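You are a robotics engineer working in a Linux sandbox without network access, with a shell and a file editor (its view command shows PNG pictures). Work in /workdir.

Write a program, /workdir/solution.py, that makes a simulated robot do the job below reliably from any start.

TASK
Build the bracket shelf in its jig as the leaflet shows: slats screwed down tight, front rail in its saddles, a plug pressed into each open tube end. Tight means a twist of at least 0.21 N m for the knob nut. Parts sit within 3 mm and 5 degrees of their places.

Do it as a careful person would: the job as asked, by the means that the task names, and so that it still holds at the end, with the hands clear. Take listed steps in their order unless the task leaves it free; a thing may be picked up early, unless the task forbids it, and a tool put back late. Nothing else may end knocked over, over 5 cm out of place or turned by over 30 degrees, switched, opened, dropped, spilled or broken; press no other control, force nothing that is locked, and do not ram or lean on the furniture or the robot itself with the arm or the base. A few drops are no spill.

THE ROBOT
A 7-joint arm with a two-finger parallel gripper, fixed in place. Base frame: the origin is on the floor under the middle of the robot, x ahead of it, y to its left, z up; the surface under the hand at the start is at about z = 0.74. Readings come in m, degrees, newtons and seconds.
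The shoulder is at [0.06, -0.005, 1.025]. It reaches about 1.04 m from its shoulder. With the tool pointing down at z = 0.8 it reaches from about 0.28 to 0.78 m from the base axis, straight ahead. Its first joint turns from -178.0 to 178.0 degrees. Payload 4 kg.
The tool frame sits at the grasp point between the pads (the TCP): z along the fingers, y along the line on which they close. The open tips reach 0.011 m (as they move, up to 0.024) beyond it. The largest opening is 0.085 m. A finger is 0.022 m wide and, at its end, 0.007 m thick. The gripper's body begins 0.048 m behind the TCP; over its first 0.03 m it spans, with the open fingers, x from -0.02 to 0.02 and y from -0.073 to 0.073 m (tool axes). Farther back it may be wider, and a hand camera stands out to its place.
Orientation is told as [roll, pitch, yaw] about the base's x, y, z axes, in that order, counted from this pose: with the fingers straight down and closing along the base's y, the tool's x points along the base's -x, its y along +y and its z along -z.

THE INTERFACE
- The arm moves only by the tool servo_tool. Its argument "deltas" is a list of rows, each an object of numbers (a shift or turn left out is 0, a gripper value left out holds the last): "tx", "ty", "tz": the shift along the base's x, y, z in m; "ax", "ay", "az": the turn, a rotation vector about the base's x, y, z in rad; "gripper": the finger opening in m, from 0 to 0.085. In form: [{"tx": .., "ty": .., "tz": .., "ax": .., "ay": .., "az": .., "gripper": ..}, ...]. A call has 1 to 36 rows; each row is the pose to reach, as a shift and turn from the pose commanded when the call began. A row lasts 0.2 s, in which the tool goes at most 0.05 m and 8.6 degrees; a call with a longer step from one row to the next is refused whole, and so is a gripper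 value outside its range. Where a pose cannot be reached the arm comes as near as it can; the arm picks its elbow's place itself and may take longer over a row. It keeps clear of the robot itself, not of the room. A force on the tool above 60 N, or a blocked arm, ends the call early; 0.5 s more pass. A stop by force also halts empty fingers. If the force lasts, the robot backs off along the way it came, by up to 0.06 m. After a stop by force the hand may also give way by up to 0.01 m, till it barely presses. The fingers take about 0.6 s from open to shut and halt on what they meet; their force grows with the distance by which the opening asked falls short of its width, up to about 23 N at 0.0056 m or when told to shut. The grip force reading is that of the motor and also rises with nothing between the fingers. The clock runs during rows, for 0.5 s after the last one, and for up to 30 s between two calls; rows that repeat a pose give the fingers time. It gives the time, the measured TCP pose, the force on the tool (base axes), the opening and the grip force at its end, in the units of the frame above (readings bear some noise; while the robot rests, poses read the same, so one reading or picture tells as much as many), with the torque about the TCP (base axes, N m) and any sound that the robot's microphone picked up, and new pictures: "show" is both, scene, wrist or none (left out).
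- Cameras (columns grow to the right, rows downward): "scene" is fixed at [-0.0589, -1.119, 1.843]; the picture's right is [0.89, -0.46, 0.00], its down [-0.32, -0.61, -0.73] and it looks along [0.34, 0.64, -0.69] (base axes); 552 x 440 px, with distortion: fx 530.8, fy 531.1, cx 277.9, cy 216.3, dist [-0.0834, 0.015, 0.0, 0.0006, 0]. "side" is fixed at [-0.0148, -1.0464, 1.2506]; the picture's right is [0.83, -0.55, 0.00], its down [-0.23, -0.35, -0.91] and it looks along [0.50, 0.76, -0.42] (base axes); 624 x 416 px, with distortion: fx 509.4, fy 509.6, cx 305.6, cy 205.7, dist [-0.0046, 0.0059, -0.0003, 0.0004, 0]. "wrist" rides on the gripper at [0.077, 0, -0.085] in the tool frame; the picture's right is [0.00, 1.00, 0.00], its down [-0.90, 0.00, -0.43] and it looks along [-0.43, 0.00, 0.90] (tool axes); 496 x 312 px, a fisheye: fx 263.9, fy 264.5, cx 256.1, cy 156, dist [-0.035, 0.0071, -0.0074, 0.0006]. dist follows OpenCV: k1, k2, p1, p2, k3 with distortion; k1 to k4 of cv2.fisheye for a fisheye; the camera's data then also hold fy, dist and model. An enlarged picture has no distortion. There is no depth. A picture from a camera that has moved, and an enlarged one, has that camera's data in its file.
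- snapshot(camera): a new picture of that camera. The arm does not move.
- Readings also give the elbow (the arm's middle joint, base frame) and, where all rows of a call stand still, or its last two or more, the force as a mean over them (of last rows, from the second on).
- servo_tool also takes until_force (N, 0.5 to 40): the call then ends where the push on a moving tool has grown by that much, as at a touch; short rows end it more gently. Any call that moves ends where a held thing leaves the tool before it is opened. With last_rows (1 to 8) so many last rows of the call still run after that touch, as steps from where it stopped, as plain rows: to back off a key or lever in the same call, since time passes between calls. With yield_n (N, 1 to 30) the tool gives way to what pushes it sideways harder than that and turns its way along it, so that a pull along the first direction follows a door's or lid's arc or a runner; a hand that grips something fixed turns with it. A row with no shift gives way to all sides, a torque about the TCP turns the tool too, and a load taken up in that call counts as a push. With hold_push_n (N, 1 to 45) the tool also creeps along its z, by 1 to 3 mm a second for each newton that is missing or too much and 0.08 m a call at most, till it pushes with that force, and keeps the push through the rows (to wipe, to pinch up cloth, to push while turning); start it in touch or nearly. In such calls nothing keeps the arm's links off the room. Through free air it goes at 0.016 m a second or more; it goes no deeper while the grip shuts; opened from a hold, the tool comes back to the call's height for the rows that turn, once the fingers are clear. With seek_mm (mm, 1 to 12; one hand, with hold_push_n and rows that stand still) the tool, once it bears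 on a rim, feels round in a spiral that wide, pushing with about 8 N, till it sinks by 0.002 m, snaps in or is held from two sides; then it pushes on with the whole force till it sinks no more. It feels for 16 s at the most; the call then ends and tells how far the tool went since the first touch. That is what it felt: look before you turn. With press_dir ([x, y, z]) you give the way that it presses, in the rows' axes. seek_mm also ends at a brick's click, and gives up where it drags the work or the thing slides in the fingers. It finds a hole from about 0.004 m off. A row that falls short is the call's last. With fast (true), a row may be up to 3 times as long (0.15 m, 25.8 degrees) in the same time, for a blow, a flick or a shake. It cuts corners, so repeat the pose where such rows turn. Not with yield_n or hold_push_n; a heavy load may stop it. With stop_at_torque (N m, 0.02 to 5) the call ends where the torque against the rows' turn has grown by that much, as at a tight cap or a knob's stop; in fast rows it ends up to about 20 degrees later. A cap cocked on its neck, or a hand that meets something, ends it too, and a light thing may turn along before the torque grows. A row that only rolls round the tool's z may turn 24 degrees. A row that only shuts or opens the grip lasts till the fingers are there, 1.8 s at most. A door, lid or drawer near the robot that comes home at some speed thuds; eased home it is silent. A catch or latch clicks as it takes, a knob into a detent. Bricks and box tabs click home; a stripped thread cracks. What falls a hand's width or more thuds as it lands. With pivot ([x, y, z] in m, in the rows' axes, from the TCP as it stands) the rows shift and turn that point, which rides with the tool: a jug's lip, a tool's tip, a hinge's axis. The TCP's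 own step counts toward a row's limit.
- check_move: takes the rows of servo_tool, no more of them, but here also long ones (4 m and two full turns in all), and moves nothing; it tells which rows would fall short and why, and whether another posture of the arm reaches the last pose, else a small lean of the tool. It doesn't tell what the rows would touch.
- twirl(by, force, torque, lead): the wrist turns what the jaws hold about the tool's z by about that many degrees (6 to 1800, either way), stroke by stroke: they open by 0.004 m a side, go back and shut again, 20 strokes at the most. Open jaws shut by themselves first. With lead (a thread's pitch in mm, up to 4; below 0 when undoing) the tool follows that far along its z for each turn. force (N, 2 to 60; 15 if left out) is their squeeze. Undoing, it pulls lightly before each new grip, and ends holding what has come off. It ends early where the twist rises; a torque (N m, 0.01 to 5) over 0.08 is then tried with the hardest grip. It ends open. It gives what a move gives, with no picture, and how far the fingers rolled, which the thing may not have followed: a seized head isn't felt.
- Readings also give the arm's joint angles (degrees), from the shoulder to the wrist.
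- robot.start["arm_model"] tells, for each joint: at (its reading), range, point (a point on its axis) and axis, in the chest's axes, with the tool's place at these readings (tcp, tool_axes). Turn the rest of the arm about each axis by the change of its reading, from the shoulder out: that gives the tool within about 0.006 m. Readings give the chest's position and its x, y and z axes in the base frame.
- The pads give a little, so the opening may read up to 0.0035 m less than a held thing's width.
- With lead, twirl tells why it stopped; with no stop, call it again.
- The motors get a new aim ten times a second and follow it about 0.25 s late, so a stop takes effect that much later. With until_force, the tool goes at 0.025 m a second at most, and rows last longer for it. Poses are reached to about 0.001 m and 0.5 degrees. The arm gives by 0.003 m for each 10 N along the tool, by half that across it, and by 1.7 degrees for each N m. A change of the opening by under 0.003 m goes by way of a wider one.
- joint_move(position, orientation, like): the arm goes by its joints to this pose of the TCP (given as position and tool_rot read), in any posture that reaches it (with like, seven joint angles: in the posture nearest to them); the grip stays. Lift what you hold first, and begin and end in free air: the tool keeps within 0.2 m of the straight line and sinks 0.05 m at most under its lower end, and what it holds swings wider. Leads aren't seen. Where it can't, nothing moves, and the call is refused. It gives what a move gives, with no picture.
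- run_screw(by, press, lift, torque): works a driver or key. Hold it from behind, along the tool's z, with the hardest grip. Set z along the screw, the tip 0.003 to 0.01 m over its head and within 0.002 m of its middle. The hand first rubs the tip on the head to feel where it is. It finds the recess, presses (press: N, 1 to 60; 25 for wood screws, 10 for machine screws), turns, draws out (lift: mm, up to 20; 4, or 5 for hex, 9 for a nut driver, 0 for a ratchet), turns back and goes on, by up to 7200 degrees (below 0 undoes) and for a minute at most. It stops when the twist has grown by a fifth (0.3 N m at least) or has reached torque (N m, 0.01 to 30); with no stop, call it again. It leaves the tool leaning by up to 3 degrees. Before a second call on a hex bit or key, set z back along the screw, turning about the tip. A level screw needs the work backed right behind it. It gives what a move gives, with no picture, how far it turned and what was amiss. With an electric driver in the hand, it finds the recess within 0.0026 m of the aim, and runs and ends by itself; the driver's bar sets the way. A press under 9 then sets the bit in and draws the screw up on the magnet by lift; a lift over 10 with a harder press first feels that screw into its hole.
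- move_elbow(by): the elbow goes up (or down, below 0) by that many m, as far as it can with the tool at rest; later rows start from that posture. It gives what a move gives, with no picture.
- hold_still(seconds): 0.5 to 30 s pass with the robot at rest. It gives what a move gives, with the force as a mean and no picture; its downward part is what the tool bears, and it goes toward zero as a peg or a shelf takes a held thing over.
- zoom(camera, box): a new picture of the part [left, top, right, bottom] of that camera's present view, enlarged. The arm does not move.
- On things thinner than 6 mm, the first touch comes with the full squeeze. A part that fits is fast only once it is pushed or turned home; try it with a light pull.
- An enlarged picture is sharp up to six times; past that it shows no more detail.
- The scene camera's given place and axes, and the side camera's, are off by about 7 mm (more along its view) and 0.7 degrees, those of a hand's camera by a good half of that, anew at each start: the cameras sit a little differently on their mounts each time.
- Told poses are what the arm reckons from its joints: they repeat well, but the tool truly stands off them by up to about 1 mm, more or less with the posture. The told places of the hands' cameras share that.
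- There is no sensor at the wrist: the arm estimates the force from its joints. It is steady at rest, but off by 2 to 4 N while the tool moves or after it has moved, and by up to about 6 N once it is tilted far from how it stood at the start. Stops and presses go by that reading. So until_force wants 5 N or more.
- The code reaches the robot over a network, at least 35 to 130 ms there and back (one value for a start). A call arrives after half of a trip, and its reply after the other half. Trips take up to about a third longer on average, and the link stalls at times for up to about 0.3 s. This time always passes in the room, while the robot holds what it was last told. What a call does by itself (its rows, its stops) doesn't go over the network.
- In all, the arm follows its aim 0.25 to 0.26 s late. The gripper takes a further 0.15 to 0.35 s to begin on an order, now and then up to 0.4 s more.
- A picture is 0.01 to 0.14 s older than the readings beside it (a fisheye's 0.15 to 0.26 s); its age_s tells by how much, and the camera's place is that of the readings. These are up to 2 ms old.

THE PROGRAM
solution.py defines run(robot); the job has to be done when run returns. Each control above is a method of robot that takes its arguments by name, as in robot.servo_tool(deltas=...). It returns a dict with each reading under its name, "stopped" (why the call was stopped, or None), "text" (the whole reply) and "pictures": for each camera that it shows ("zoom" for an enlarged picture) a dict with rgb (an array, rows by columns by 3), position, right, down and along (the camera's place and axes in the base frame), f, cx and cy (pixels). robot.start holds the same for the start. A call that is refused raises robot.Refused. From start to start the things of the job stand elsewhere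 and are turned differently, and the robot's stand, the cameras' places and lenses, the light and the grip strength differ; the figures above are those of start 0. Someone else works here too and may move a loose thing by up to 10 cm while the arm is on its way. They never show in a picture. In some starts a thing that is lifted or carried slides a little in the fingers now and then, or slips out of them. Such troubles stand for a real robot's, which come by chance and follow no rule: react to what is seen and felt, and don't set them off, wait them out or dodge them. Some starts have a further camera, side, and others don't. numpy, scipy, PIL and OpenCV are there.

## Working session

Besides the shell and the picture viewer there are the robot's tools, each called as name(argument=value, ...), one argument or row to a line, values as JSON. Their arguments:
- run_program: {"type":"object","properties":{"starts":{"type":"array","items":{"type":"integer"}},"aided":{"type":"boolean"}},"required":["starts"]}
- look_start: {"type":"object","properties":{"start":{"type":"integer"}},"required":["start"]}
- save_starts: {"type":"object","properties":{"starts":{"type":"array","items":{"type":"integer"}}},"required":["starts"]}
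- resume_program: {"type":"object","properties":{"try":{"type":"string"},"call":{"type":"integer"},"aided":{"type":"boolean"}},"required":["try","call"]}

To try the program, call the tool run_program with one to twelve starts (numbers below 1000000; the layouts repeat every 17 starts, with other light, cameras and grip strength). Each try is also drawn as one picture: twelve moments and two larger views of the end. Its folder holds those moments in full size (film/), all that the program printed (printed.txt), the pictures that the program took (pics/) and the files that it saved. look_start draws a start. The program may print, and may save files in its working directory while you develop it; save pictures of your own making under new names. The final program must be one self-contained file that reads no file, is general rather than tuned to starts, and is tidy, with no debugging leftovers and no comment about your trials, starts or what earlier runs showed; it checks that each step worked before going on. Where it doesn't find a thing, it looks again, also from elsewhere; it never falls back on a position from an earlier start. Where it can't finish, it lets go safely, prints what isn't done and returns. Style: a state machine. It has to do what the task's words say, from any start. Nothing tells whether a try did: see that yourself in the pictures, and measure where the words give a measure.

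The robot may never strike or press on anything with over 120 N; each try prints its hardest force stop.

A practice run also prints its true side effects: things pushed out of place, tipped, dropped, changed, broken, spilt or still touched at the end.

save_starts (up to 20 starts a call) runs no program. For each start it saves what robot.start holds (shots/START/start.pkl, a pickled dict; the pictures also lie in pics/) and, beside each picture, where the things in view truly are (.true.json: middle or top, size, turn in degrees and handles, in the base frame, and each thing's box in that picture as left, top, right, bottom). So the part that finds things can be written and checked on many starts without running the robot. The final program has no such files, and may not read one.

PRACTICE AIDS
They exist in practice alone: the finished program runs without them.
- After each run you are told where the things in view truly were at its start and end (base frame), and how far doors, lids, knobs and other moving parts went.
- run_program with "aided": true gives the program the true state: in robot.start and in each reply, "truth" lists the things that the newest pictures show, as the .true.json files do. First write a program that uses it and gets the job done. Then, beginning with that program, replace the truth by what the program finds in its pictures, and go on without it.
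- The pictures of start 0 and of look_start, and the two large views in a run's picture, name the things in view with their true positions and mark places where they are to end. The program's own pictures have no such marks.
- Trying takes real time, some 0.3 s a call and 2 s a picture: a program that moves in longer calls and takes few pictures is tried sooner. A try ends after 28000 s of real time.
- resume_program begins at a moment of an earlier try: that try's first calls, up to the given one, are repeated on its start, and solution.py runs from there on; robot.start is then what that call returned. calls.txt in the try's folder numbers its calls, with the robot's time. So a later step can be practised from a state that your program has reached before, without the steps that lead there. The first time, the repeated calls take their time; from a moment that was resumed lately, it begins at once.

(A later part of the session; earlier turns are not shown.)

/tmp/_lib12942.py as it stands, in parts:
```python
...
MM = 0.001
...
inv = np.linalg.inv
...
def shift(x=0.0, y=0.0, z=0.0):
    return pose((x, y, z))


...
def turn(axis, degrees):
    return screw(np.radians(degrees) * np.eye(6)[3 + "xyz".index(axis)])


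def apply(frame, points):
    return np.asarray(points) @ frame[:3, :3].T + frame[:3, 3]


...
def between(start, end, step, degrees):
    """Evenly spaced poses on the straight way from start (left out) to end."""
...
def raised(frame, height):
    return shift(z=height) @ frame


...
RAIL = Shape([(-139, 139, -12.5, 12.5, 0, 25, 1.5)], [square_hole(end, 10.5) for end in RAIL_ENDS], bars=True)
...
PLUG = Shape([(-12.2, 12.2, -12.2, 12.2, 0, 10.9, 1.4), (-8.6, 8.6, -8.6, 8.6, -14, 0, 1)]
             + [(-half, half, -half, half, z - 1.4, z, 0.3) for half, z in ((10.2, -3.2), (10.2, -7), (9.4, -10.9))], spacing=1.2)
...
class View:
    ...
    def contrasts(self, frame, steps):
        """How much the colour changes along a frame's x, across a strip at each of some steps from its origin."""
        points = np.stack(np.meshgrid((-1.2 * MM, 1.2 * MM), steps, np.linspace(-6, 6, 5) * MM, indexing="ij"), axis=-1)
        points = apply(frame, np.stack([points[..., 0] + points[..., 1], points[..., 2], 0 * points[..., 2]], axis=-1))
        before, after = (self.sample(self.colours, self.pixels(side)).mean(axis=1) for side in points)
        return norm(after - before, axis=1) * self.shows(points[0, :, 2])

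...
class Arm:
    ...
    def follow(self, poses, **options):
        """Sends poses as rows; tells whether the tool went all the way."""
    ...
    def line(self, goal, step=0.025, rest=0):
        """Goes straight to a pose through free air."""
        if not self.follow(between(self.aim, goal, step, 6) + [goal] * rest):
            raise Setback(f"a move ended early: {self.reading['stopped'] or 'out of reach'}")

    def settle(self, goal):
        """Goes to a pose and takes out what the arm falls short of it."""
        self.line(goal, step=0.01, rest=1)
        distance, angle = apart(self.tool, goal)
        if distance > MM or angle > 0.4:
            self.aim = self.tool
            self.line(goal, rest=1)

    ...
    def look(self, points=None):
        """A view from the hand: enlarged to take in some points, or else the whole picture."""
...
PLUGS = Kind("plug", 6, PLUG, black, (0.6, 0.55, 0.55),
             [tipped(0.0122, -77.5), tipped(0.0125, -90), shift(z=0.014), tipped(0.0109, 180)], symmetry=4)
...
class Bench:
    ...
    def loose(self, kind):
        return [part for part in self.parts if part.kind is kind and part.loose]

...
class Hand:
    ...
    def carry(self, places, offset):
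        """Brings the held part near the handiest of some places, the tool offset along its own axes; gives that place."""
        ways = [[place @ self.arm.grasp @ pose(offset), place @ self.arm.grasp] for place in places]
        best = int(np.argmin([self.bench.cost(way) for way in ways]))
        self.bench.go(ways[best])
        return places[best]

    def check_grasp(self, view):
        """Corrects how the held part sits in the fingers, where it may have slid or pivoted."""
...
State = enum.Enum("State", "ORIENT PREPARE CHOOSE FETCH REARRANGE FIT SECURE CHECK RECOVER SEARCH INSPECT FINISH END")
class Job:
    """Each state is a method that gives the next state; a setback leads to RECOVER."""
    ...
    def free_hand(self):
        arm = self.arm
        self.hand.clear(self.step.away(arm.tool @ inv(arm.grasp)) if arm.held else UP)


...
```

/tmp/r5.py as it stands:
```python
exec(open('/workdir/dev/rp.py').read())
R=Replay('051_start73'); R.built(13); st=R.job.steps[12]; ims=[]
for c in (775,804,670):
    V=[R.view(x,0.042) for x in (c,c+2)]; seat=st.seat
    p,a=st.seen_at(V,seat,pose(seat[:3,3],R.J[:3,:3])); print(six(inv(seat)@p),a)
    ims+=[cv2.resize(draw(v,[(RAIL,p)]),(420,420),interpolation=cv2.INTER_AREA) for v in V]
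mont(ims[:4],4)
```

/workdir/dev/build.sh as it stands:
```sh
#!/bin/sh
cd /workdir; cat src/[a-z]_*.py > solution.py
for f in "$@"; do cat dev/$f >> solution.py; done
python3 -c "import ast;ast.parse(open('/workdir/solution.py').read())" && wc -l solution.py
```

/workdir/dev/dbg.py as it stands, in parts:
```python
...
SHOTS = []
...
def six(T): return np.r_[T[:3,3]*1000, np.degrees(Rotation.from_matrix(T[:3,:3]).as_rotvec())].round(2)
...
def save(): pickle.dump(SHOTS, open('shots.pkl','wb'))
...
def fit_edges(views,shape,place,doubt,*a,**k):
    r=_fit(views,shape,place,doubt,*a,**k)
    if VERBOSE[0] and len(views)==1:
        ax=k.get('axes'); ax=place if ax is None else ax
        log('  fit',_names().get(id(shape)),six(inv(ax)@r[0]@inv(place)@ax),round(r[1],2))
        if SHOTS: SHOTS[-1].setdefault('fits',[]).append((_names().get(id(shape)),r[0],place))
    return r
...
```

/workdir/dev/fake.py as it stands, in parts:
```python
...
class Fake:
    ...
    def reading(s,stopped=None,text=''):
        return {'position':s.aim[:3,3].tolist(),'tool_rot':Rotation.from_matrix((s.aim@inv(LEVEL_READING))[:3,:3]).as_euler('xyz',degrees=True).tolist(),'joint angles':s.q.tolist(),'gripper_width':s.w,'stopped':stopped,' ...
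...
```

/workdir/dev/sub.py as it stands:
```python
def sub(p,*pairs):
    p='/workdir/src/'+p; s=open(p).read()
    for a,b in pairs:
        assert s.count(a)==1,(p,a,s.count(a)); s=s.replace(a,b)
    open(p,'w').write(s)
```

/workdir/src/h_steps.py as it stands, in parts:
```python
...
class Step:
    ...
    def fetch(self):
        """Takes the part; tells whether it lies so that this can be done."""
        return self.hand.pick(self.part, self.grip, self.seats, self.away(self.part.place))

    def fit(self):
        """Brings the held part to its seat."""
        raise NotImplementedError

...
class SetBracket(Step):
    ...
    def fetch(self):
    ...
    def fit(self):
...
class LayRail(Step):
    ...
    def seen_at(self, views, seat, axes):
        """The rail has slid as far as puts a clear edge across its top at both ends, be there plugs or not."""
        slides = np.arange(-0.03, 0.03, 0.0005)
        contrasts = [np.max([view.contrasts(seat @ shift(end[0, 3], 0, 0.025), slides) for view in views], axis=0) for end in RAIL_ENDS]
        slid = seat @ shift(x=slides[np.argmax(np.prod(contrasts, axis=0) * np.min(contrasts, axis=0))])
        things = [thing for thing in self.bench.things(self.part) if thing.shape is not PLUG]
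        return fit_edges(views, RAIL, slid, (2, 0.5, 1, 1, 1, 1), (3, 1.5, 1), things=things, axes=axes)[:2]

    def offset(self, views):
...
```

View /workdir/pics/m.png

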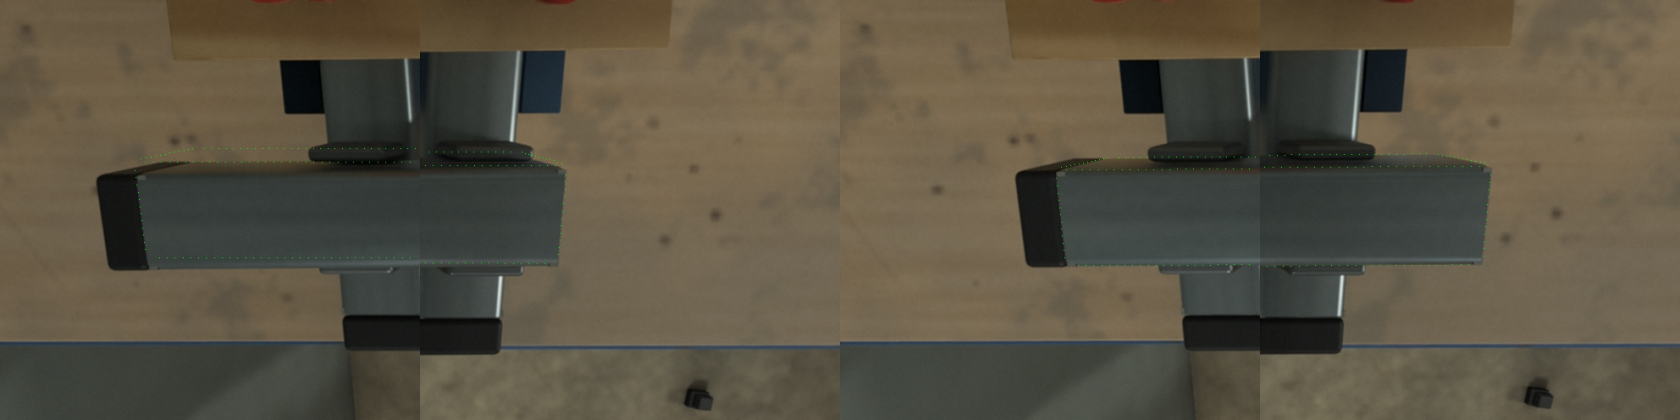

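```bash
cd /workdir; python3 - <<'EOF'
exec(open('/workdir/dev/sub.py').read())
sub('h_steps.py',('''        return fit_edges(views, RAIL, slid, (2, 0.5, 1, 1, 1, 1), (3, 1.5, 1), things=things, axes=axes)[:2]
''','''        fits = [fit_edges(views, RAIL, slid @ shift(y=across), (2, 0.5, 1, 1, 1, 1), (3, 1.5, 1), things=things, axes=axes)[:2]
                for across in (0, -0.003, 0.003)]
        return max(fits, key=lambda fit: fit[1])
'''))
EOF
timeout 100 python3 /tmp/r5.py
cat > dev/x6.py <<'EOF'

def sweep(arm,tool,zig):
    arm.line(tool(0.028,0.003)); arm.settle(tool(0.0165,0.0033))
    e=inv(tool(0.0165,0.0033))@arm.tool
    if zig==0:
        rows=between(arm.aim,tool(0.009,-0.001),0.001,1)+between(tool(0.009),tool(0.002),0.002,1)
    else:
        n=24; rows=[tool(0.0165-0.0105*k/n,0.0033-0.0048*k/n)@shift(y=zig*MM*np.sin(k*np.pi/3)/0.866) for k in range(1,n+1)]+between(tool(0.006),tool(0.002),0.002,1)
    arm.follow(rows+[tool(0.002)]*2)
    return six(e)[:3].round(1),six(inv(tool(0.002))@arm.tool)[:3].round(1)
def run(robot):
    job=Job(robot); S=job.steps; job.steps=[S[0],S[1],S[12]]; job.inspect=lambda:State.END
    job.run(); arm,hand,bench=job.arm,job.hand,job.bench; rail=S[12]; slide=0; k=0
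    T=[(0,0,0),(1.5,0,0),(0,1,0),(0,-1,0),(1.5,2,0),(1.5,-2,0),(0,1.7,0),(0,-1.7,0),(1.5,3,0),(1.5,-3,0),(0,0,2),(0,0,-2),(1.5,1,2),(1.5,-1,-2),(0,0,3.5),(0,0,-3.5),(1.5,-1,3.5),(1.5,1,-3.5),(2.5,0,0),(2.5,3,0),(2.5,-3,0),(2.5,2,2),(2.5,-2,-2),(0,2.5,0),(0,-2.5,0)]
    try:
      for zig,dy,dz in T:
        st=S[13] if slide>0 else S[14]; job.step=st
        try:
            if not arm.held:
                st.part=min(bench.loose(PLUGS),key=st.preference); st.fetch()
            R=rail.seat@shift(x=slide); rail.part.place=R
            seat=hand.carry([R@inv(rail.seat)@st.seat],(0.037,0,-0.005))
            view=arm.look(np.vstack([apply(p,PLUG.corners) for p in (seat,arm.aim@inv(arm.grasp))])); hand.check_grasp(view)
            f=max((fit_edges([view],RAIL,R@shift(x=s*MM),(2,2,0.2,0,0,0),(4,3,1.5,0.7),things=[arm.held],axes=bench.jig.place) for s in (0,-4,4,-8,8)),key=lambda f:f[1])
            mouth=f[0]@inv(R)@seat; slide=(inv(rail.seat)@f[0])[0,3]
            def tool(out,up=0.0): return raised(mouth@shift(z=out)@arm.grasp,up+dz*MM)@shift(y=dy*MM)
            arm.heard=''; e=sweep(arm,tool,zig); F=arm.reading['ft_force']
            plug=arm.aim@inv(arm.grasp); v=arm.look(apply(plug,2*PLUG.corners)); plug=arm.aim@inv(arm.grasp); SHOTS[-1]['plug']=plug; SHOTS[-1]['trial']=(zig,dy,dz)
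            steps=np.arange(0.001,0.02,0.0005); c=v.contrasts(plug@shift(x=0.0125)@turn('y',90),steps); gap=steps[c.argmax()]
            print(f'zig {zig} dy {dy} dz {dz} {"L" if st is S[13] else "R"} slide {slide*1000:.1f} lat {six(inv(bench.jig.place)@f[0]@inv(R)@bench.jig.place)[0]:.1f} ag {f[1]:.2f} err',*e,f'gap {gap*1000:.1f} c {c.max():.0f}',arm.heard[:30],len(SHOTS)-1,flush=True)
            arm.line(tool(0.037,0.005)); 
            view=arm.look(np.vstack([apply(p,PLUG.corners) for p in (seat,arm.aim@inv(arm.grasp))]))
            f=max((fit_edges([view],RAIL,f[0]@shift(x=s*MM),(2,2,0.2,0,0,0),(4,3,1.5,0.7),things=[arm.held],axes=bench.jig.place) for s in range(-16,17,4)),key=lambda f:f[1])
            slide=(inv(rail.seat)@f[0])[0,3]; rail.part.place=f[0]
        except Setback as s:
            print('setback',s); k+=1
            if k>2: break
            job.free_hand()
    finally: save()
EOF
dev/build.sh dbg.py x6.py
```

```text
[16.62  3.3  -0.19  1.2  -0.35  0.3 ] 0.8002220861493036
[-2.72  2.57 -0.2   1.45  0.33  0.29] 0.8380194942824747
[-7.37  2.47  0.03  1.23 -0.18 -0.07] 0.8300571353312652
2298 solution.py
```

run_program(
  starts=[73,72,68],
)

```text
start 73: the program ran to its end; ended at 709 s after 513 calls; force stops 0; side effects: shelf plug1 on the floor; shelf plug3 is still touched; picture: runs/052_start73/film.png
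truly, at the start (base frame, m): shelf bracket middle [0.48, -0.255, 0.752], turned -175.0 degrees; shelf bracket middle [0.452, -0.386, 0.752], turned 70.0 degrees; pine slat middle [0.415, 0.273, 0.747], turned -1.0 degrees; pine slat middle [0.376, 0.362, 0.747], turned 1.0 degrees; front rail middle [0.463, 0.455, 0.752], turned 3.0 degrees; knob nut middle [0.243, -0.075, 0.75], turned 68.0 degrees; knob nut middle [0.468, -0.247, 0.75], turned -81.0 degrees; knob nut middle [0.387, -0.258, 0.75], turned -93.0 degrees; knob nut middle [0.27, -0.233, 0.75], turned 101.0 degrees; tube plug middle [0.338, 0.576, 0.758], turned -90.0 degrees; tube plug middle [0.338, 0.52, 0.758], turned -90.0 degrees; tube plug middle [0.398, 0.576, 0.758], turned -90.0 degrees; tube plug middle [0.398, 0.52, 0.758], turned -90.0 degrees; tube plug middle [0.458, 0.576, 0.758], turned -90.0 degrees; tube plug middle [0.458, 0.52, 0.758], turned -90.0 degrees
truly, at the end (base frame, m): shelf bracket middle [0.406, 0.158, 0.866], turned -90.0 degrees; shelf bracket middle [0.405, -0.062, 0.866], turned -90.0 degrees; pine slat middle [0.415, 0.273, 0.747], turned -1.0 degrees; pine slat middle [0.376, 0.362, 0.747], turned 1.0 degrees; front rail middle [0.239, -0.046, 0.752], turned -102.0 degrees; knob nut middle [0.441, -0.349, 0.75], turned 9.0 degrees; knob nut middle [0.468, -0.247, 0.75], turned -81.0 degrees; knob nut middle [0.387, -0.258, 0.75], turned -93.0 degrees; knob nut middle [0.27, -0.233, 0.75], turned 101.0 degrees; tube plug middle [0.338, 0.576, 0.758], turned -90.0 degrees; tube plug middle [0.849, 0.276, 0.012], turned 33.0 degrees; tube plug middle [0.398, 0.576, 0.758], turned -90.0 degrees; tube plug middle [0.319, -0.173, 0.97], turned 180.0 degrees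; tube plug middle [0.458, 0.576, 0.758], turned -90.0 degrees; tube plug middle [0.458, 0.52, 0.758], turned -90.0 degrees
R slide 1.2 lat -1.3 ag 1.00 err [-0.1  0.2  0. ] [0.1 0.1 0.1] gap 1.5 c 129  32
zig 1.5 dy 0 dz 0 R slide -26.2 lat -1.9 ag 0.99 err [-0.1  0.   0.6] [ 1.4 -0.4 -2.2] gap 8.0 c 107  35
zig 0 dy 1 dz 0 R slide -17.4 lat -1.2 ag 0.99 err [-0.   1.  -0.6] [ 0.1  0.4 -1.9] gap 8.0 c 100  38
zig 0 dy -1 dz 0 R slide -8.4 lat -2.5 ag 1.00 err [-0.4  0.8  0.4] [-0.  -0.1 -0.9] gap 8.5 c 85  41
zig 1.5 dy 2 dz 0 L slide -2.5 lat -0.6 ag 1.00 err [ 0.1  0.5 -0.2] [ 0.5 -1.2 -0.5] gap 2.5 c 114  44
zig 1.5 dy -2 dz 0 R slide 4.5 lat -2.6 ag 1.00 err [0.6 0.6 0.4] [0.6 0.7 0.1] gap 1.5 c 110  47
zig 0 dy 1.7 dz 0 L slide 1.7 lat -0.2 ag 1.00 err [ 0.6  0.  -0. ] [ 0.9 -0.6  0.4] gap 11.0 c 132  50
setback the plug slipped out of the fingers
zig 1.5 dy 3 dz 0 R slide -3.1 lat -1.1 ag 1.00 err [-0.4 -0.3 -0.1] [-0.9 -0.7  0.8] gap 1.5 c 134  56
zig 1.5 dy -3 dz 0 R slide -32.5 lat -0.7 ag 0.71 err [-0.4 -0.1  0.3] [-0.2 -0.5  0.2] gap 8.5 c 70  59
zig 0 dy 0 dz 2 R slide -45.1 lat 2.6 ag 0.40 err [ 0.1 -0.2  0.5] [ 0.2 -0.6  0.3] gap 8.5 c 76  62
zig 0 dy 0 dz -2 R slide -66.9 lat 0.6 ag 0.30 err [0.1 0.3 0.8] [ 0.5 -0.2  0.5] gap 8.5 c 95  65
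zig 1.5 dy 1 dz 2 R slide -47.9 lat 2.6 ag 0.36 err [-0.1  0.1  0.5] [-0.1 -0.2  0.5] gap 8.5 c 81  68
zig 1.5 dy -1 dz -2 R slide -69.2 lat 0.7 ag 0.25 err [-0.7 -0.3 -0. ] [-0.5 -0.  -0.3] gap 8.5 c 92  71
zig 0 dy 0 dz 3.5 R slide -48.1 lat 2.5 ag 0.35 err [ 0.4 -0.3  0.7] [ 0.3 -0.4  0.3] gap 8.5 c 73  74
zig 0 dy 0 dz -3.5 R slide -55.0 lat 2.3 ag 0.24 err [-0.1  0.5  0.6] [0.7 0.6 0.2] gap 8.5 c 76  77
zig 1.5 dy -1 dz 3.5 R slide -48.8 lat 2.5 ag 0.39 err [ 0.2  0.4 -0.2] [ 0.1  0.3 -0.1] gap 8.5 c 77  80
zig 1.5 dy 1 dz -3.5 R slide -68.8 lat 0.2 ag 0.28 err [-0.3  0.2  0.1] [-0.  -0.5 -0.6] gap 8.5 c 73  83
zig 2.5 dy 0 dz 0 R slide -49.1 lat 2.2 ag 0.37 err [-0.6  0.3 -0.1] [-0.6  0.  -0.1] gap 8.5 c 67  86
zig 2.5 dy 3 dz 0 R slide -70.9 lat -0.1 ag 0.26 err [-0.1 -0.1 -0.5] [-0.4 -0.1 -0. ] gap 8.5 c 74  89
zig 2.5 dy -3 dz 0 R slide -48.0 lat 2.4 ag 0.36 err [-0.3 -0.1 -0.4] [-0.3  0.2 -0.2] gap 8.5 c 72  92
zig 2.5 dy 2 dz 2 R slide -45.5 lat 2.5 ag 0.43 err [0.1 0.2 0.8] [-0.2 -0.4  0.2] gap 8.5 c 79  95
zig 2.5 dy -2 dz -2 R slide -54.9 lat 1.6 ag 0.28 err [-0.2 -0.6  0.3] [ 0.2 -0.4  0.1] gap 8.5 c 79  98
zig 0 dy 2.5 dz 0 R slide -48.7 lat 2.4 ag 0.35 err [-0.1 -0.6 -0.4] [-0.1 -0.6 -0.2] gap 8.5 c 74  101
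zig 0 dy -2.5 dz 0 R slide -45.5 lat 2.1 ag 0.41 err [-0.1 -0.2 -0.2] [-0.5 -0.2  0.2] gap 9.5 c 72  104

start 72: the program ran to its end; ended at 604 s after 473 calls; force stops 0; side effects: shelf plug1 is still touched; picture: runs/052_start72/film.png
truly, at the start (base frame, m): shelf bracket middle [0.162, -0.613, 0.752], turned 140.0 degrees; shelf bracket middle [0.042, -0.637, 0.752], turned -50.0 degrees; pine slat middle [0.561, -0.266, 0.747], turned -41.0 degrees; pine slat middle [0.622, -0.208, 0.747], turned -44.0 degrees; front rail middle [0.704, -0.136, 0.752], turned -37.0 degrees; knob nut middle [0.119, -0.402, 0.75], turned -74.0 degrees; knob nut middle [0.138, -0.638, 0.75], turned -142.0 degrees; knob nut middle [0.031, -0.654, 0.75], turned -145.0 degrees; knob nut middle [0.096, -0.538, 0.75], turned -112.0 degrees; tube plug middle [0.682, 0.062, 0.758], turned -135.0 degrees; tube plug middle [0.642, 0.022, 0.758], turned -135.0 degrees; tube plug middle [0.724, 0.02, 0.758], turned -135.0 degrees; tube plug middle [0.684, -0.02, 0.758], turned -135.0 degrees; tube plug middle [0.766, -0.023, 0.758], turned -135.0 degrees; tube plug middle [0.727, -0.062, 0.758], turned -135.0 degrees
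truly, at the end (base frame, m): shelf bracket middle [0.434, -0.281, 0.866], turned -135.0 degrees; shelf bracket middle [0.278, -0.437, 0.866], turned -135.0 degrees; pine slat middle [0.561, -0.266, 0.747], turned -41.0 degrees; pine slat middle [0.622, -0.208, 0.747], turned -44.0 degrees; front rail middle [0.242, -0.33, 0.876], turned -77.0 degrees; knob nut middle [0.119, -0.402, 0.75], turned -74.0 degrees; knob nut middle [0.138, -0.638, 0.75], turned -142.0 degrees; knob nut middle [0.031, -0.654, 0.75], turned -145.0 degrees; knob nut middle [0.096, -0.538, 0.75], turned -112.0 degrees; tube plug middle [0.682, 0.062, 0.758], turned -135.0 degrees; tube plug middle [0.052, -0.537, 0.97], turned 135.0 degrees; tube plug middle [0.724, 0.02, 0.758], turned -135.0 degrees; tube plug middle [0.684, -0.02, 0.758], turned -135.0 degrees; tube plug middle [0.766, -0.023, 0.758], turned -135.0 degrees; tube plug middle [0.727, -0.062, 0.758], turned -135.0 degrees; shelf leaflet middle [0.341, -0.841, 0.873], turned -132.0 degrees
zig 1.5 dy 0 dz 0 L slide 0.1 lat -0.1 ag 1.00 err [ 0.5 -0.4  0. ] [ 0.8 -0.4  0.1] gap 2.0 c 79  34
zig 0 dy 1 dz 0 L slide 0.6 lat -0.8 ag 0.99 err [ 0.6 -0.3  0.2] [ 0.5 -0.6  0.2] gap 5.5 c 82  37
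zig 0 dy -1 dz 0 R slide -0.4 lat -2.0 ag 1.00 err [-0.2 -0.4 -0.2] [ 0.1 -0.1  0.4] gap 2.0 c 91  40
zig 1.5 dy 2 dz 0 R slide -25.1 lat -1.3 ag 0.26 err [-0.1  0.  -0.6] [11.7  0.3 -1.6] gap 1.5 c 16 heard: snap 43
zig 1.5 dy -2 dz 0 R slide -45.1 lat 2.5 ag 0.35 err [0.  0.6 0.1] [ 3.   0.5 -1.3] gap 1.0 c 62  46
zig 0 dy 1.7 dz 0 R slide -47.8 lat -1.5 ag 0.45 err [-0.1  0.3 -0.2] [-0.3  0.4 -0.5] gap 8.0 c 85  49
zig 0 dy -1.7 dz 0 R slide -48.5 lat 1.3 ag 0.58 err [ 0.2 -0.2 -0.2] [ 0.3 -0.6 -0.4] gap 8.5 c 65  52
zig 1.5 dy 3 dz 0 R slide -49.6 lat 0.8 ag 0.59 err [-0.3 -0.8 -0.3] [ 0.2 -0.3 -0.1] gap 8.0 c 75  55
zig 1.5 dy -3 dz 0 R slide -49.2 lat -0.1 ag 0.58 err [-0.4 -0.8  0.1] [-0.1 -0.8  0.3] gap 8.0 c 64  58
zig 0 dy 0 dz 2 R slide -48.8 lat 0.1 ag 0.54 err [-0.5  0.2  0.1] [0.4 0.8 0.2] gap 8.0 c 81  61
zig 0 dy 0 dz -2 R slide -54.4 lat 0.4 ag 0.47 err [-0.   0.1 -0. ] [0.  0.1 0.2] gap 8.0 c 66  64
zig 1.5 dy 1 dz 2 R slide -50.2 lat -0.1 ag 0.53 err [ 0.2 -0.8  0.1] [ 0.3 -0.7  0.3] gap 8.0 c 81  67
zig 1.5 dy -1 dz -2 R slide -55.0 lat -0.1 ag 0.47 err [ 0.1 -0.1 -0.5] [0.2 0.  0.1] gap 8.0 c 71  70
zig 0 dy 0 dz 3.5 R slide -51.2 lat 0.2 ag 0.56 err [ 0.2  0.7 -0.4] [ 0.2  0.9 -0.7] gap 8.0 c 93  73
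zig 0 dy 0 dz -3.5 R slide -74.1 lat 0.4 ag 0.49 err [ 0.5 -0.2  0.4] [ 0.6 -0.6  0.1] gap 8.0 c 69  76
zig 1.5 dy -1 dz 3.5 R slide -93.1 lat -2.1 ag 0.43 err [ 0.1  0.2 -0.3] [-0.4 -0.5  0.3] gap 8.0 c 64  79
zig 1.5 dy 1 dz -3.5 R slide -102.4 lat -1.6 ag 0.41 err [ 0.5  0.1 -0.5] [ 0.7  0.1 -0.9] gap 8.0 c 57  82
zig 2.5 dy 0 dz 0 R slide -110.9 lat -2.3 ag 0.39 err [ 0.4 -0.2 -0.6] [ 0.2  0.  -0.4] gap 8.0 c 65  85
zig 2.5 dy 3 dz 0 R slide -116.9 lat -1.9 ag 0.40 err [ 0.3 -0.1  0.8] [0.  0.1 0.7] gap 8.0 c 59  88
zig 2.5 dy -3 dz 0 R slide -114.1 lat -2.2 ag 0.42 err [-0.1 -0.6 -0.3] [-0.1 -0.2  0. ] gap 8.0 c 62  91
zig 2.5 dy 2 dz 2 R slide -112.7 lat -2.2 ag 0.39 err [-0.6  0.1  0.3] [-0.4 -0.  -0.1] gap 8.0 c 61  94
zig 2.5 dy -2 dz -2 R slide -129.2 lat -2.3 ag 0.38 err [ 0.2 -0.1 -0. ] [ 0.4 -0.3  0.4] gap 8.0 c 61  97
zig 0 dy 2.5 dz 0 R slide -150.1 lat -2.2 ag 0.38 err [ 0.7 -0.6 -0. ] [ 0.5 -0.5  0.2] gap 8.0 c 74  100
zig 0 dy -2.5 dz 0 R slide -165.0 lat -2.1 ag 0.43 err [ 0.5 -0.5 -0.6] [ 0.8  0.3 -0.5] gap 8.0 c 76  103

start 68: the program ran to its end; ended at 585 s after 437 calls; force stops 0; side effects: none; picture: runs/052_start68/film.png
truly, at the start (base frame, m): shelf bracket middle [0.448, -0.417, 0.752], turned 170.0 degrees; shelf bracket middle [0.38, -0.51, 0.752], turned 159.0 degrees; pine slat middle [0.396, 0.096, 0.747], turned -2.0 degrees; pine slat middle [0.447, 0.202, 0.747], turned -5.0 degrees; front rail middle [0.446, 0.283, 0.752], turned -1.0 degrees; knob nut middle [0.258, -0.121, 0.75], turned 43.0 degrees; knob nut middle [0.489, -0.468, 0.75], turned -84.0 degrees; knob nut middle [0.354, -0.455, 0.75], turned -56.0 degrees; knob nut middle [0.39, -0.542, 0.75], turned -108.0 degrees; tube plug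 middle [0.338, 0.425, 0.758], turned -90.0 degrees; tube plug middle [0.338, 0.37, 0.758], turned -90.0 degrees; tube plug middle [0.398, 0.426, 0.758], turned -90.0 degrees; tube plug middle [0.398, 0.37, 0.758], turned -90.0 degrees; tube plug middle [0.458, 0.426, 0.758], turned -90.0 degrees; tube plug middle [0.458, 0.37, 0.758], turned -90.0 degrees
truly, at the end (base frame, m): shelf bracket middle [0.406, 0.008, 0.866], turned -90.0 degrees; shelf bracket middle [0.405, -0.212, 0.866], turned -90.0 degrees; pine slat middle [0.396, 0.096, 0.747], turned -2.0 degrees; pine slat middle [0.447, 0.202, 0.747], turned -5.0 degrees; front rail middle [0.374, -0.473, 0.752], turned -131.0 degrees; knob nut middle [0.643, -0.135, 0.75], turned 126.0 degrees; knob nut middle [0.489, -0.468, 0.75], turned -84.0 degrees; knob nut middle [0.352, -0.455, 0.752], turned -79.0 degrees; knob nut middle [0.39, -0.542, 0.75], turned -108.0 degrees; tube plug middle [0.338, 0.425, 0.758], turned -90.0 degrees; tube plug middle [0.279, -0.581, 0.754], turned 135.0 degrees; tube plug middle [0.398, 0.426, 0.758], turned -90.0 degrees; tube plug middle [0.398, 0.37, 0.758], turned -90.0 degrees; tube plug middle [0.458, 0.426, 0.758], turned -90.0 degrees; tube plug middle [0.458, 0.37, 0.758], turned -90.0 degrees
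zig 0 dy 0 dz 0 R slide 1.4 lat -0.9 ag 1.00 err [-0.1  0.  -0.4] [ 0.2 -0.1  0.1] gap 1.0 c 130  35
zig 1.5 dy 0 dz 0 R slide -24.9 lat -1.2 ag 0.32 err [ 0.5 -0.1 -0.3] [12.6  0.5 -1.7] gap 1.5 c 53 heard: snap 38
zig 0 dy 1 dz 0 R slide -49.4 lat -1.1 ag 0.16 err [ 0.2 -0.5 -0.7] [ 0.2 -0.3 -1.9] gap 1.0 c 82  41
zig 0 dy -1 dz 0 R slide -74.1 lat -1.1 ag 0.14 err [ 0.3 -0.   0.5] [ 0.4 -0.1 -0.4] gap 1.0 c 80  44
zig 1.5 dy 2 dz 0 R slide -98.8 lat -0.3 ag 0.20 err [ 0.2 -0.3 -0.4] [-0.2  0.  -0.4] gap 1.0 c 71  47
zig 1.5 dy -2 dz 0 R slide -123.3 lat -1.2 ag 0.18 err [ 0.  -0.4 -0.5] [ 0.9 -0.1  0.2] gap 1.0 c 63  50
zig 0 dy 1.7 dz 0 R slide -135.7 lat -3.2 ag 0.20 err [-0.4  0.  -0.1] [ 0.2 -0.2 -0.2] gap 1.0 c 61  53
zig 0 dy -1.7 dz 0 R slide -151.5 lat -1.3 ag 0.15 err [ 0.6  0.  -0.1] [-0.4 -0.   0.5] gap 1.0 c 73  56
zig 1.5 dy 3 dz 0 R slide -176.3 lat -0.7 ag 0.21 err [ 0.5 -0.  -0.5] [ 0.3 -0.1 -0.1] gap 1.0 c 67  59
zig 1.5 dy -3 dz 0 R slide -181.6 lat -1.3 ag 0.22 err [-0.4 -0.4  0. ] [-0.6 -0.3  0.1] gap 1.0 c 73  62
zig 0 dy 0 dz 2 R slide -206.1 lat -0.9 ag 0.22 err [ 0.4 -0.3  0.3] [-0.  -0.3 -0.2] gap 1.0 c 79  65
zig 0 dy 0 dz -2 R slide -231.0 lat -0.4 ag 0.23 err [ 8.6  3.3 -2.7] [22.2 -3.2 -4.3] gap 1.0 c 60  68
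zig 1.5 dy 1 dz 2 R slide -227.7 lat -0.6 ag 0.20 err [11.7 -0.3 -1.9] [25.6 -5.6 -3.6] gap 1.0 c 23 heard: pop 71
zig 1.5 dy -1 dz -2 R slide -208.4 lat 2.9 ag 0.17 err [-0.8  0.2 -0. ] [-0.8  0.2 -0.1] gap 8.0 c 63 heard: snap 74
setback a move ended early: out of reach
setback the plug is no longer where it was seen
setback the plug is no longer where it was seen
```

```bash
cd /workdir; ls; wc -l src/*; cat dev/build.sh
```

```text
__pycache__
dev
old
pics
runs
shots
solution.py
src
start0
    86 src/a_geometry.py
   178 src/b_shapes.py
   243 src/c_arm.py
   297 src/d_vision.py
   145 src/e_motion.py
   452 src/f_bench.py
   274 src/g_hand.py
   378 src/h_steps.py
   133 src/i_machine.py
  2186 total
#!/bin/sh
cd /workdir; cat src/[a-z]_*.py > solution.py
for f in "$@"; do cat dev/$f >> solution.py; done
python3 -c "import ast;ast.parse(open('/workdir/solution.py').read())" && wc -l solution.py
```

```bash
cd /workdir; cat src/h_steps.py
```

```text
# ---------------------------------------------------------------- the leaflet's steps

SIDES = {"left": 1, "right": -1}


class Step:
    """Brings one part to its seat, which is given in the jig's frame."""

    kind = grip = None
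    base = None     # the step whose part this one may push out of place

    def __init__(self, hand, name, seat):
        self.hand, self.arm, self.bench = hand, hand.arm, hand.bench
        self.name, self.local_seat = name, seat
        self.part, self.tries = None, 0
        self.caught = self.done = False     # a part that has caught must not be pulled at

    @property
    def seat(self):
        return self.bench.jig.place @ self.local_seat

    @property
    def seats(self):
        """The places at which the part sits right."""
        return spun(self.seat, self.kind.symmetry)

    def at_seat(self, place):
        return apart(place, self.seat)[0] < 0.016

    def away(self, place):
        """The direction in which a part comes away from a place."""
        return self.seat[:3, 2] if self.at_seat(place) else UP

    def preference(self, part):
        """Of the loose parts, the one for which this is least is taken."""
        return norm(part.middle - self.bench.jig.middle)

    def reopen(self):
        self.done, self.part.loose = False, True

    def fetch(self):
        """Takes the part; tells whether it lies so that this can be done."""
        return self.hand.pick(self.part, self.grip, self.seats, self.away(self.part.place))

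    def fit(self):
        """Brings the held part to its seat."""
        raise NotImplementedError

    def secure(self):
        """Makes the seated part fast, where that is a job of its own."""

    def glance(self):
        """Views of the seat from where the hand has let go."""
        return [self.arm.look(apply(self.seat, (1.5 if self.kind.small else 1) * self.kind.shape.corners))]

    def seen_at(self, views, seat, axes):
        """The place near a seat that the views show the part at, and the share of its edges that agree."""
        doubt = 2, 2, 1, 1, 1, 30 if self.kind is KNOBS else 1
        return fit_edges(views, self.kind.shape, seat, doubt, (5, 3, 1.5, 1), things=self.bench.things(self.part), axes=axes)[:2]

    def offset(self, views):
        """How far from its seat the views show the part, along the jig's axes; infinite if they do not show it."""
        part, jig = self.part, self.bench.jig.place
        seated = Thing(part.shape, min(self.seats, key=lambda seat: apart(seat, part.place)[1]))
        place, agreement = self.seen_at(views, seated.place, pose(seated.middle, jig[:3, :3]))
        return (Thing(part.shape, place).middle - seated.middle) @ jig[:3, :3] if agreement > 0.4 else np.full(3, np.inf)

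    def check(self):
        """Tells whether the part is seen where it belongs: at a glance, or else from other sides."""
        part = self.part
        if norm(self.offset(self.glance())) > 0.003 and norm(self.offset(self.bench.close_ups(part))) > 0.003:
            return False
        part.place = min(self.seats, key=lambda seat: apart(seat, part.place)[1])
        return True

    def locate(self, view, shape, place, height_doubt=0.7):
        """Where a shape near the seat is as the hand now sees it."""
        found, agreement, _ = fit_edges([view], shape, place, (2, 2, height_doubt, 0, 0, 0), (4, 3, 1.5, 0.7),
                                        things=[self.arm.held, *(part for part in self.bench.parts if part.kind is SLATS)],
                                        axes=self.bench.jig.place)
        if agreement < 0.35:
            raise Setback(f"the place for the {self.kind.name} is not where it should be")
        return found

    def set_down(self, seat, above):
        """Lowers the held part into its seat, and feels for the way in if it stops short."""
        arm = self.arm
        if self.hand.lower(seat, above, 8) > 0.004:
            arm.follow([arm.aim] * 10, hold_push_n=10, seek_mm=3)
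            if arm.short_of(seat @ arm.grasp, -UP) > 0.004:
                raise Setback(f"the {self.kind.name} did not go down into its place")
            arm.feel(seat @ arm.grasp, 8, step=0.002)
        self.hand.release(back=0.08)


class SetBracket(Step):
    kind, grip = BRACKETS, BRACKET_BY_TOP
    twin = None     # the step of the other bracket

    def preference(self, part):
        return super().preference(part) - part.upright

    def fetch(self):
        face, own_side = self.part.place[2, 1], np.sign(self.local_seat[1, 3])
        flat = abs(face) > 0.7
        if flat and self.twin.done and face * own_side < 0:
            # The fork that this bracket needs is taken, so the seated bracket changes sides first.
            self.twin.reopen()
            self.part = self.twin.part
            return super().fetch()
        if self.part.upright and super().fetch():
            return True
        return self.stand_up(np.sign(face) if flat else own_side, flat) and super().fetch()

    def stand_up(self, side, flat):
        """Stands the bracket across the jig's fork on that side, to be taken from above."""
        arm, hand, bench = self.arm, self.hand, self.bench
        rest = bench.jig.place @ shift(-0.171, side * 0.11, 0.198) @ turn("z", side * 12) @ turn("y", 5) @ shift(0.12, 0, -0.175)
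        balls, others = hand_balls(BRACKET_BY_SIDE.opening), bench.things(self.part)

        def clear(tool):
            return slant(tool) < 95 and bench.planner.hand_gap([tool, tool @ shift(z=-0.05)], balls, others).min() > 0.004

        grips = [BRACKET_BY_SIDE] if flat else [grip.suiting(rest, clear) for grip in ANYHOW[BRACKETS]]
        if not any(hand.pick(self.part, grip, [rest]) for grip in grips):
            return False
        bench.go([raised(rest @ arm.grasp, 0.06), rest @ arm.grasp])
        hand.check_grasp(arm.look())
        goal = rest @ arm.grasp
        arm.line(raised(goal, 0.012))
        arm.feel(raised(goal, -0.009), 10)
        if abs(arm.short_of(goal, -UP)) > 0.005:
            raise Setback("the bracket did not come down in the fork")
        hand.release()
        arm.line(raised(arm.aim, 0.1))
        return True

    def fit(self):
        arm, seat = self.arm, self.seat
        hover = seat @ shift(-0.025, 0, 0.05) @ arm.grasp
        if apart(arm.aim, hover)[0] < 0.1:
            arm.line(hover)
        else:
            self.bench.go([hover, seat @ arm.grasp])
        self.hand.check_grasp(arm.look())
        leaning = shift(x=-0.0015) @ about((0, 0, 0.1875), turn("y", -2.5)) @ arm.grasp
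        arm.line(seat @ shift(-0.015, 0, 0.034) @ arm.grasp)
        arm.settle(raised(seat @ leaning, 0.034))
        if not arm.feel(raised(seat @ leaning, 0.016), 15):
            arm.feel(raised(seat @ arm.grasp, -0.002), 15)
        if arm.short_of(seat @ arm.grasp, -UP) > 0.003:
            raise Setback("the bracket's foot did not go into its socket")
        self.hand.release(back=0.09)


class PressPlug(Step):
    """Presses a plug into an end of a tube that the jig backs."""

    kind = PLUGS

    def __init__(self, hand, name, tube, end):
        super().__init__(hand, name, max(spun(tube.local_seat @ end, 4), key=lambda seat: seat[2, 0]))
        self.base, self.level = tube, self.local_seat[2, 0] > 0.5
        self.grip = PLUG_BY_SIDE if self.level else PLUG_BY_TOP

    @property
    def snapped(self):
        """Whether the plug was heard to snap in, and not to pop out again."""
        return self.arm.heard.rfind("snap") > self.arm.heard.rfind("pop")

    def preference(self, part):
        return norm(part.middle[:2]) + (part.upright == self.level)

    def fetch(self):
        hand, part = self.hand, self.part
        if not self.level:
            return super().fetch() or hand.pick(part, PLUG_ASLANT, self.seats)
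        if part.upright and hand.pick(part, PLUG_ASLANT):
            hand.put_down()
        return hand.pick(part, self.grip, [self.seat], self.away(part.place))

    def fit(self):
        arm, tube = self.arm, self.base
        seat = self.hand.carry([self.seat], (0.037, 0, -0.005)) if self.level else self.hand.carry(self.seats, (-0.025, 0, -0.03))
        view = arm.look(np.vstack([apply(place, PLUG.corners) for place in (seat, arm.aim @ inv(arm.grasp))]))
        self.hand.check_grasp(view)
        mouth = self.locate(view, tube.kind.shape, tube.seat, 0.2 if self.level else 0.7) @ inv(tube.seat) @ seat

        def tool(out, up=0.0):
            return raised(mouth @ shift(z=out) @ arm.grasp, up)

        arm.heard = ""
        try:
            self.caught = self.insert(tool, -mouth[:3, 2])
        finally:
            self.caught |= self.snapped
            if self.caught:
                self.hand.hand_over()
        if not self.caught:
            raise Setback("the plug did not go into the tube")
        self.hand.release()

    def insert(self, tool, way):
        """Tells whether the plug went into the tube; tool gives the tool's pose with the plug so far out and so far up."""
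        arm = self.arm
        arm.line(tool(0.028))
        arm.settle(tool(0.018))
        arm.feel(tool(-0.001), 6, step=0.003)
        if arm.short_of(tool(0), way) > 0.004:
            arm.follow([arm.aim] * 10, hold_push_n=12, seek_mm=3, press_dir=way.tolist())
        if arm.short_of(tool(0), way) > 0.005:
            return False
        arm.follow([pose(0.005 * way) @ arm.tool] * 2)
        arm.follow([pose(0.0005 * way) @ arm.tool])
        return True

    def secure(self):
        for _ in range(3):
            if not self.snapped:
                self.push_home()
        if not self.snapped:
            self.caught, self.part.doubtful = False, True
            raise Setback("the plug did not snap in")
        self.part.place = min(self.seats, key=lambda seat: apart(seat, self.part.place)[1])

    def push_home(self):
        """Pushes on the plug's cap with the shut fingers."""
        arm, grasp = self.arm, self.grip.grasps[0][1]
        ways = [[seat @ shift(z=out) @ grasp for out in (0.028, 0.003)] for seat in ([self.seat] if self.level else self.seats)]
        way = min(ways, key=self.bench.cost)
        arm.open_to(0)
        self.bench.go(way)
        arm.feel(way[-1], 9, step=0.003)
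        arm.line(way[0])
        arm.open_to(self.grip.opening)
        arm.line(arm.aim @ shift(z=-0.03))


class PressRailPlug(PressPlug):
    """The rail slides in its saddles before a plug snaps, so the plug is first put in loosely and then pinched home."""

    def insert(self, tool, way):
        """The stem comes down the rim until it slips into the mouth; it is in if it can then bear down on the rail."""
        arm = self.arm
        arm.line(tool(0.028, 0.003))
        arm.settle(tool(0.0165, 0.0033))
        arm.follow(between(arm.aim, tool(0.009, -0.001), 0.001, 1) + between(tool(0.009), tool(-0.006), 0.003, 1) + [tool(-0.006)] * 2)
        unloaded = arm.upward_force
        arm.follow([tool(-0.006, -0.003)] + [tool(-0.006, -0.005)] * 3)
        loaded = arm.upward_force
        arm.follow([tool(-0.006), tool(-0.004), tool(-0.004)])
        return loaded - unloaded > 4

    def secure(self):
        super().secure()
        self.base.secure()

    def push_home(self):
        """One fingertip holds the rail by its top while the other closes on the cap."""
        arm = self.arm
        self.base.secure()
        self.hand.reach([self.seat], PLUG_AGAINST_TUBE)
        arm.open_to(0.028)
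        self.hand.release()


class LaySlat(Step):
    kind, grip = SLATS, SLAT_BY_EDGES

    def fit(self):
        arm = self.arm
        seat = self.hand.carry(self.seats, (0, -0.05, -0.05))
        self.hand.check_grasp(arm.look())
        stud = seat @ shift(x=0.11)
        view = arm.look(apply(stud, [(0, 0, 0), (0, 0, 0.028), (0, 0.05, 0.065), (0, 0.08, 0.065)]))
        self.hand.check_grasp(view)
        self.set_down(self.locate(view, STUD, stud) @ shift(x=-0.11), 0.032)


class ScrewKnob(Step):
    kind, grip = KNOBS, KNOB_BY_HEAD
    TORQUE = 0.32

    @property
    def seats(self):
        return spun(self.seat, 8)

    def fit(self):
        arm = self.arm
        seat = self.hand.carry(self.seats, (-0.025, 0, -0.03))
        view = arm.look(np.vstack([apply(seat, [(0, 0, 0), (0, 0, 0.013)]), apply(arm.aim @ inv(arm.grasp), 1.4 * KNOB.corners)]))
        self.hand.check_grasp(view)
        seat = raised(self.locate(view, STUD, raised(seat, -0.015)), 0.015)
        arm.line(raised(seat @ arm.grasp, 0.022))
        if self.hand.lower(seat, 0.016, 6) > 0.009:
            arm.follow([arm.aim] * 6, hold_push_n=8, seek_mm=3)
        if arm.short_of(seat @ arm.grasp, -UP) > 0.009:
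            raise Setback("the knob did not go over its stud")
        self.hand.hand_over()
        self.caught = True

    def secure(self):
        arm = self.arm
        if not arm.shut:
            self.hand.reach([raised(seat, self.part.place[2, 3] - seat[2, 3]) for seat in self.seats], self.grip)
        for _ in range(6):
            reason = arm.call("twirl", by=1800, lead=1.0, torque=self.TORQUE)["stopped"]
            arm.aim = arm.tool
            if reason:
                break
        self.hand.release(back=0.04)
        if "torque asked for" not in (reason or ""):
            raise Setback(f"the knob did not come tight: {reason}")
        self.part.place = self.seat


class LayRail(Step):
    kind, grip = RAILS, RAIL_BY_MIDDLE

    def fit(self):
        self.set_down(self.hand.carry(self.seats, (0, 0, -0.05)), 0.018)

    def secure(self):
        """Slides the rail along in its saddles until it lies midway."""
        arm = self.arm
        for _ in range(3):
            across, along, above = self.offset(self.glance())
            if abs(along) < 0.0012 or np.hypot(across, above) > 0.004:
                break
            self.hand.reach(self.seats, self.grip)
            arm.open_to(0)
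            arm.line(pose(-along * self.bench.jig.place[:3, 1]) @ raised(arm.aim, MM), step=0.002, rest=1)
            self.hand.release()

    def glance(self):
        """Views of both ends from above the middle."""
        tools = [viewpoint(self.seat, 0.25, yaw, lean) for yaw in (90, -90) for lean in (0, 10, -10)]
        if min(apart(self.arm.aim, tool)[0] for tool in tools) > 0.003:
            self.bench.look_from(tools)
        return [self.arm.look(apply(self.seat @ end, 2 * PLUG.corners)) for end in RAIL_ENDS]

    def seen_at(self, views, seat, axes):
        """The rail has slid as far as puts a clear edge across its top at both ends, be there plugs or not."""
        slides = np.arange(-0.03, 0.03, 0.0005)
        contrasts = [np.max([view.contrasts(seat @ shift(end[0, 3], 0, 0.025), slides) for view in views], axis=0) for end in RAIL_ENDS]
        slid = seat @ shift(x=slides[np.argmax(np.prod(contrasts, axis=0) * np.min(contrasts, axis=0))])
        things = [thing for thing in self.bench.things(self.part) if thing.shape is not PLUG]
        fits = [fit_edges(views, RAIL, slid @ shift(y=across), (2, 0.5, 1, 1, 1, 1), (3, 1.5, 1), things=things, axes=axes)[:2]
                for across in (0, -0.003, 0.003)]
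        return max(fits, key=lambda fit: fit[1])

    def offset(self, views):
        """Counted from where the same views show the brackets."""
        brackets = [part for part in self.bench.parts if part.kind is BRACKETS]
        seen = [fit_edges(views, BRACKET, part.place, (2, 2, 0.2, 0, 0, 0), (4, 2, 1), things=self.bench.things(part))[0]
                for part in brackets]
        drift = np.mean([place[:3, 3] - part.place[:3, 3] for place, part in zip(seen, brackets)], axis=0)
        return super().offset(views) - drift @ self.bench.jig.place[:3, :3]


def leaflet(hand):
    """The steps in the leaflet's order."""
    brackets = {side: SetBracket(hand, f"{side} bracket", shift(0, sign * 0.11, 0.012)) for side, sign in SIDES.items()}
    brackets["left"].twin, brackets["right"].twin = brackets["right"], brackets["left"]
    rows = dict(zip(("back", "front"), STUDS_X))
    rail = LayRail(hand, "front rail", shift(SADDLE_X, 0, 0.212) @ turn("z", 90))
    return [
        *brackets.values(),
        *(PressPlug(hand, f"plug in the {side} {name}", bracket, end)
          for name, end in (("upright", UPRIGHT_END), ("arm", ARM_END)) for side, bracket in brackets.items()),
        *(LaySlat(hand, f"{row} slat", shift(x, 0, 0.212) @ turn("z", 90)) for row, x in rows.items()),
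        *(ScrewKnob(hand, f"{row} {side} knob nut", shift(x, sign * 0.11, 0.227))
          for row, x in rows.items() for side, sign in SIDES.items()),
        rail,
        *(PressRailPlug(hand, f"plug in the rail's {side} end", rail, end) for side, end in zip(SIDES, RAIL_ENDS)),
    ]
```

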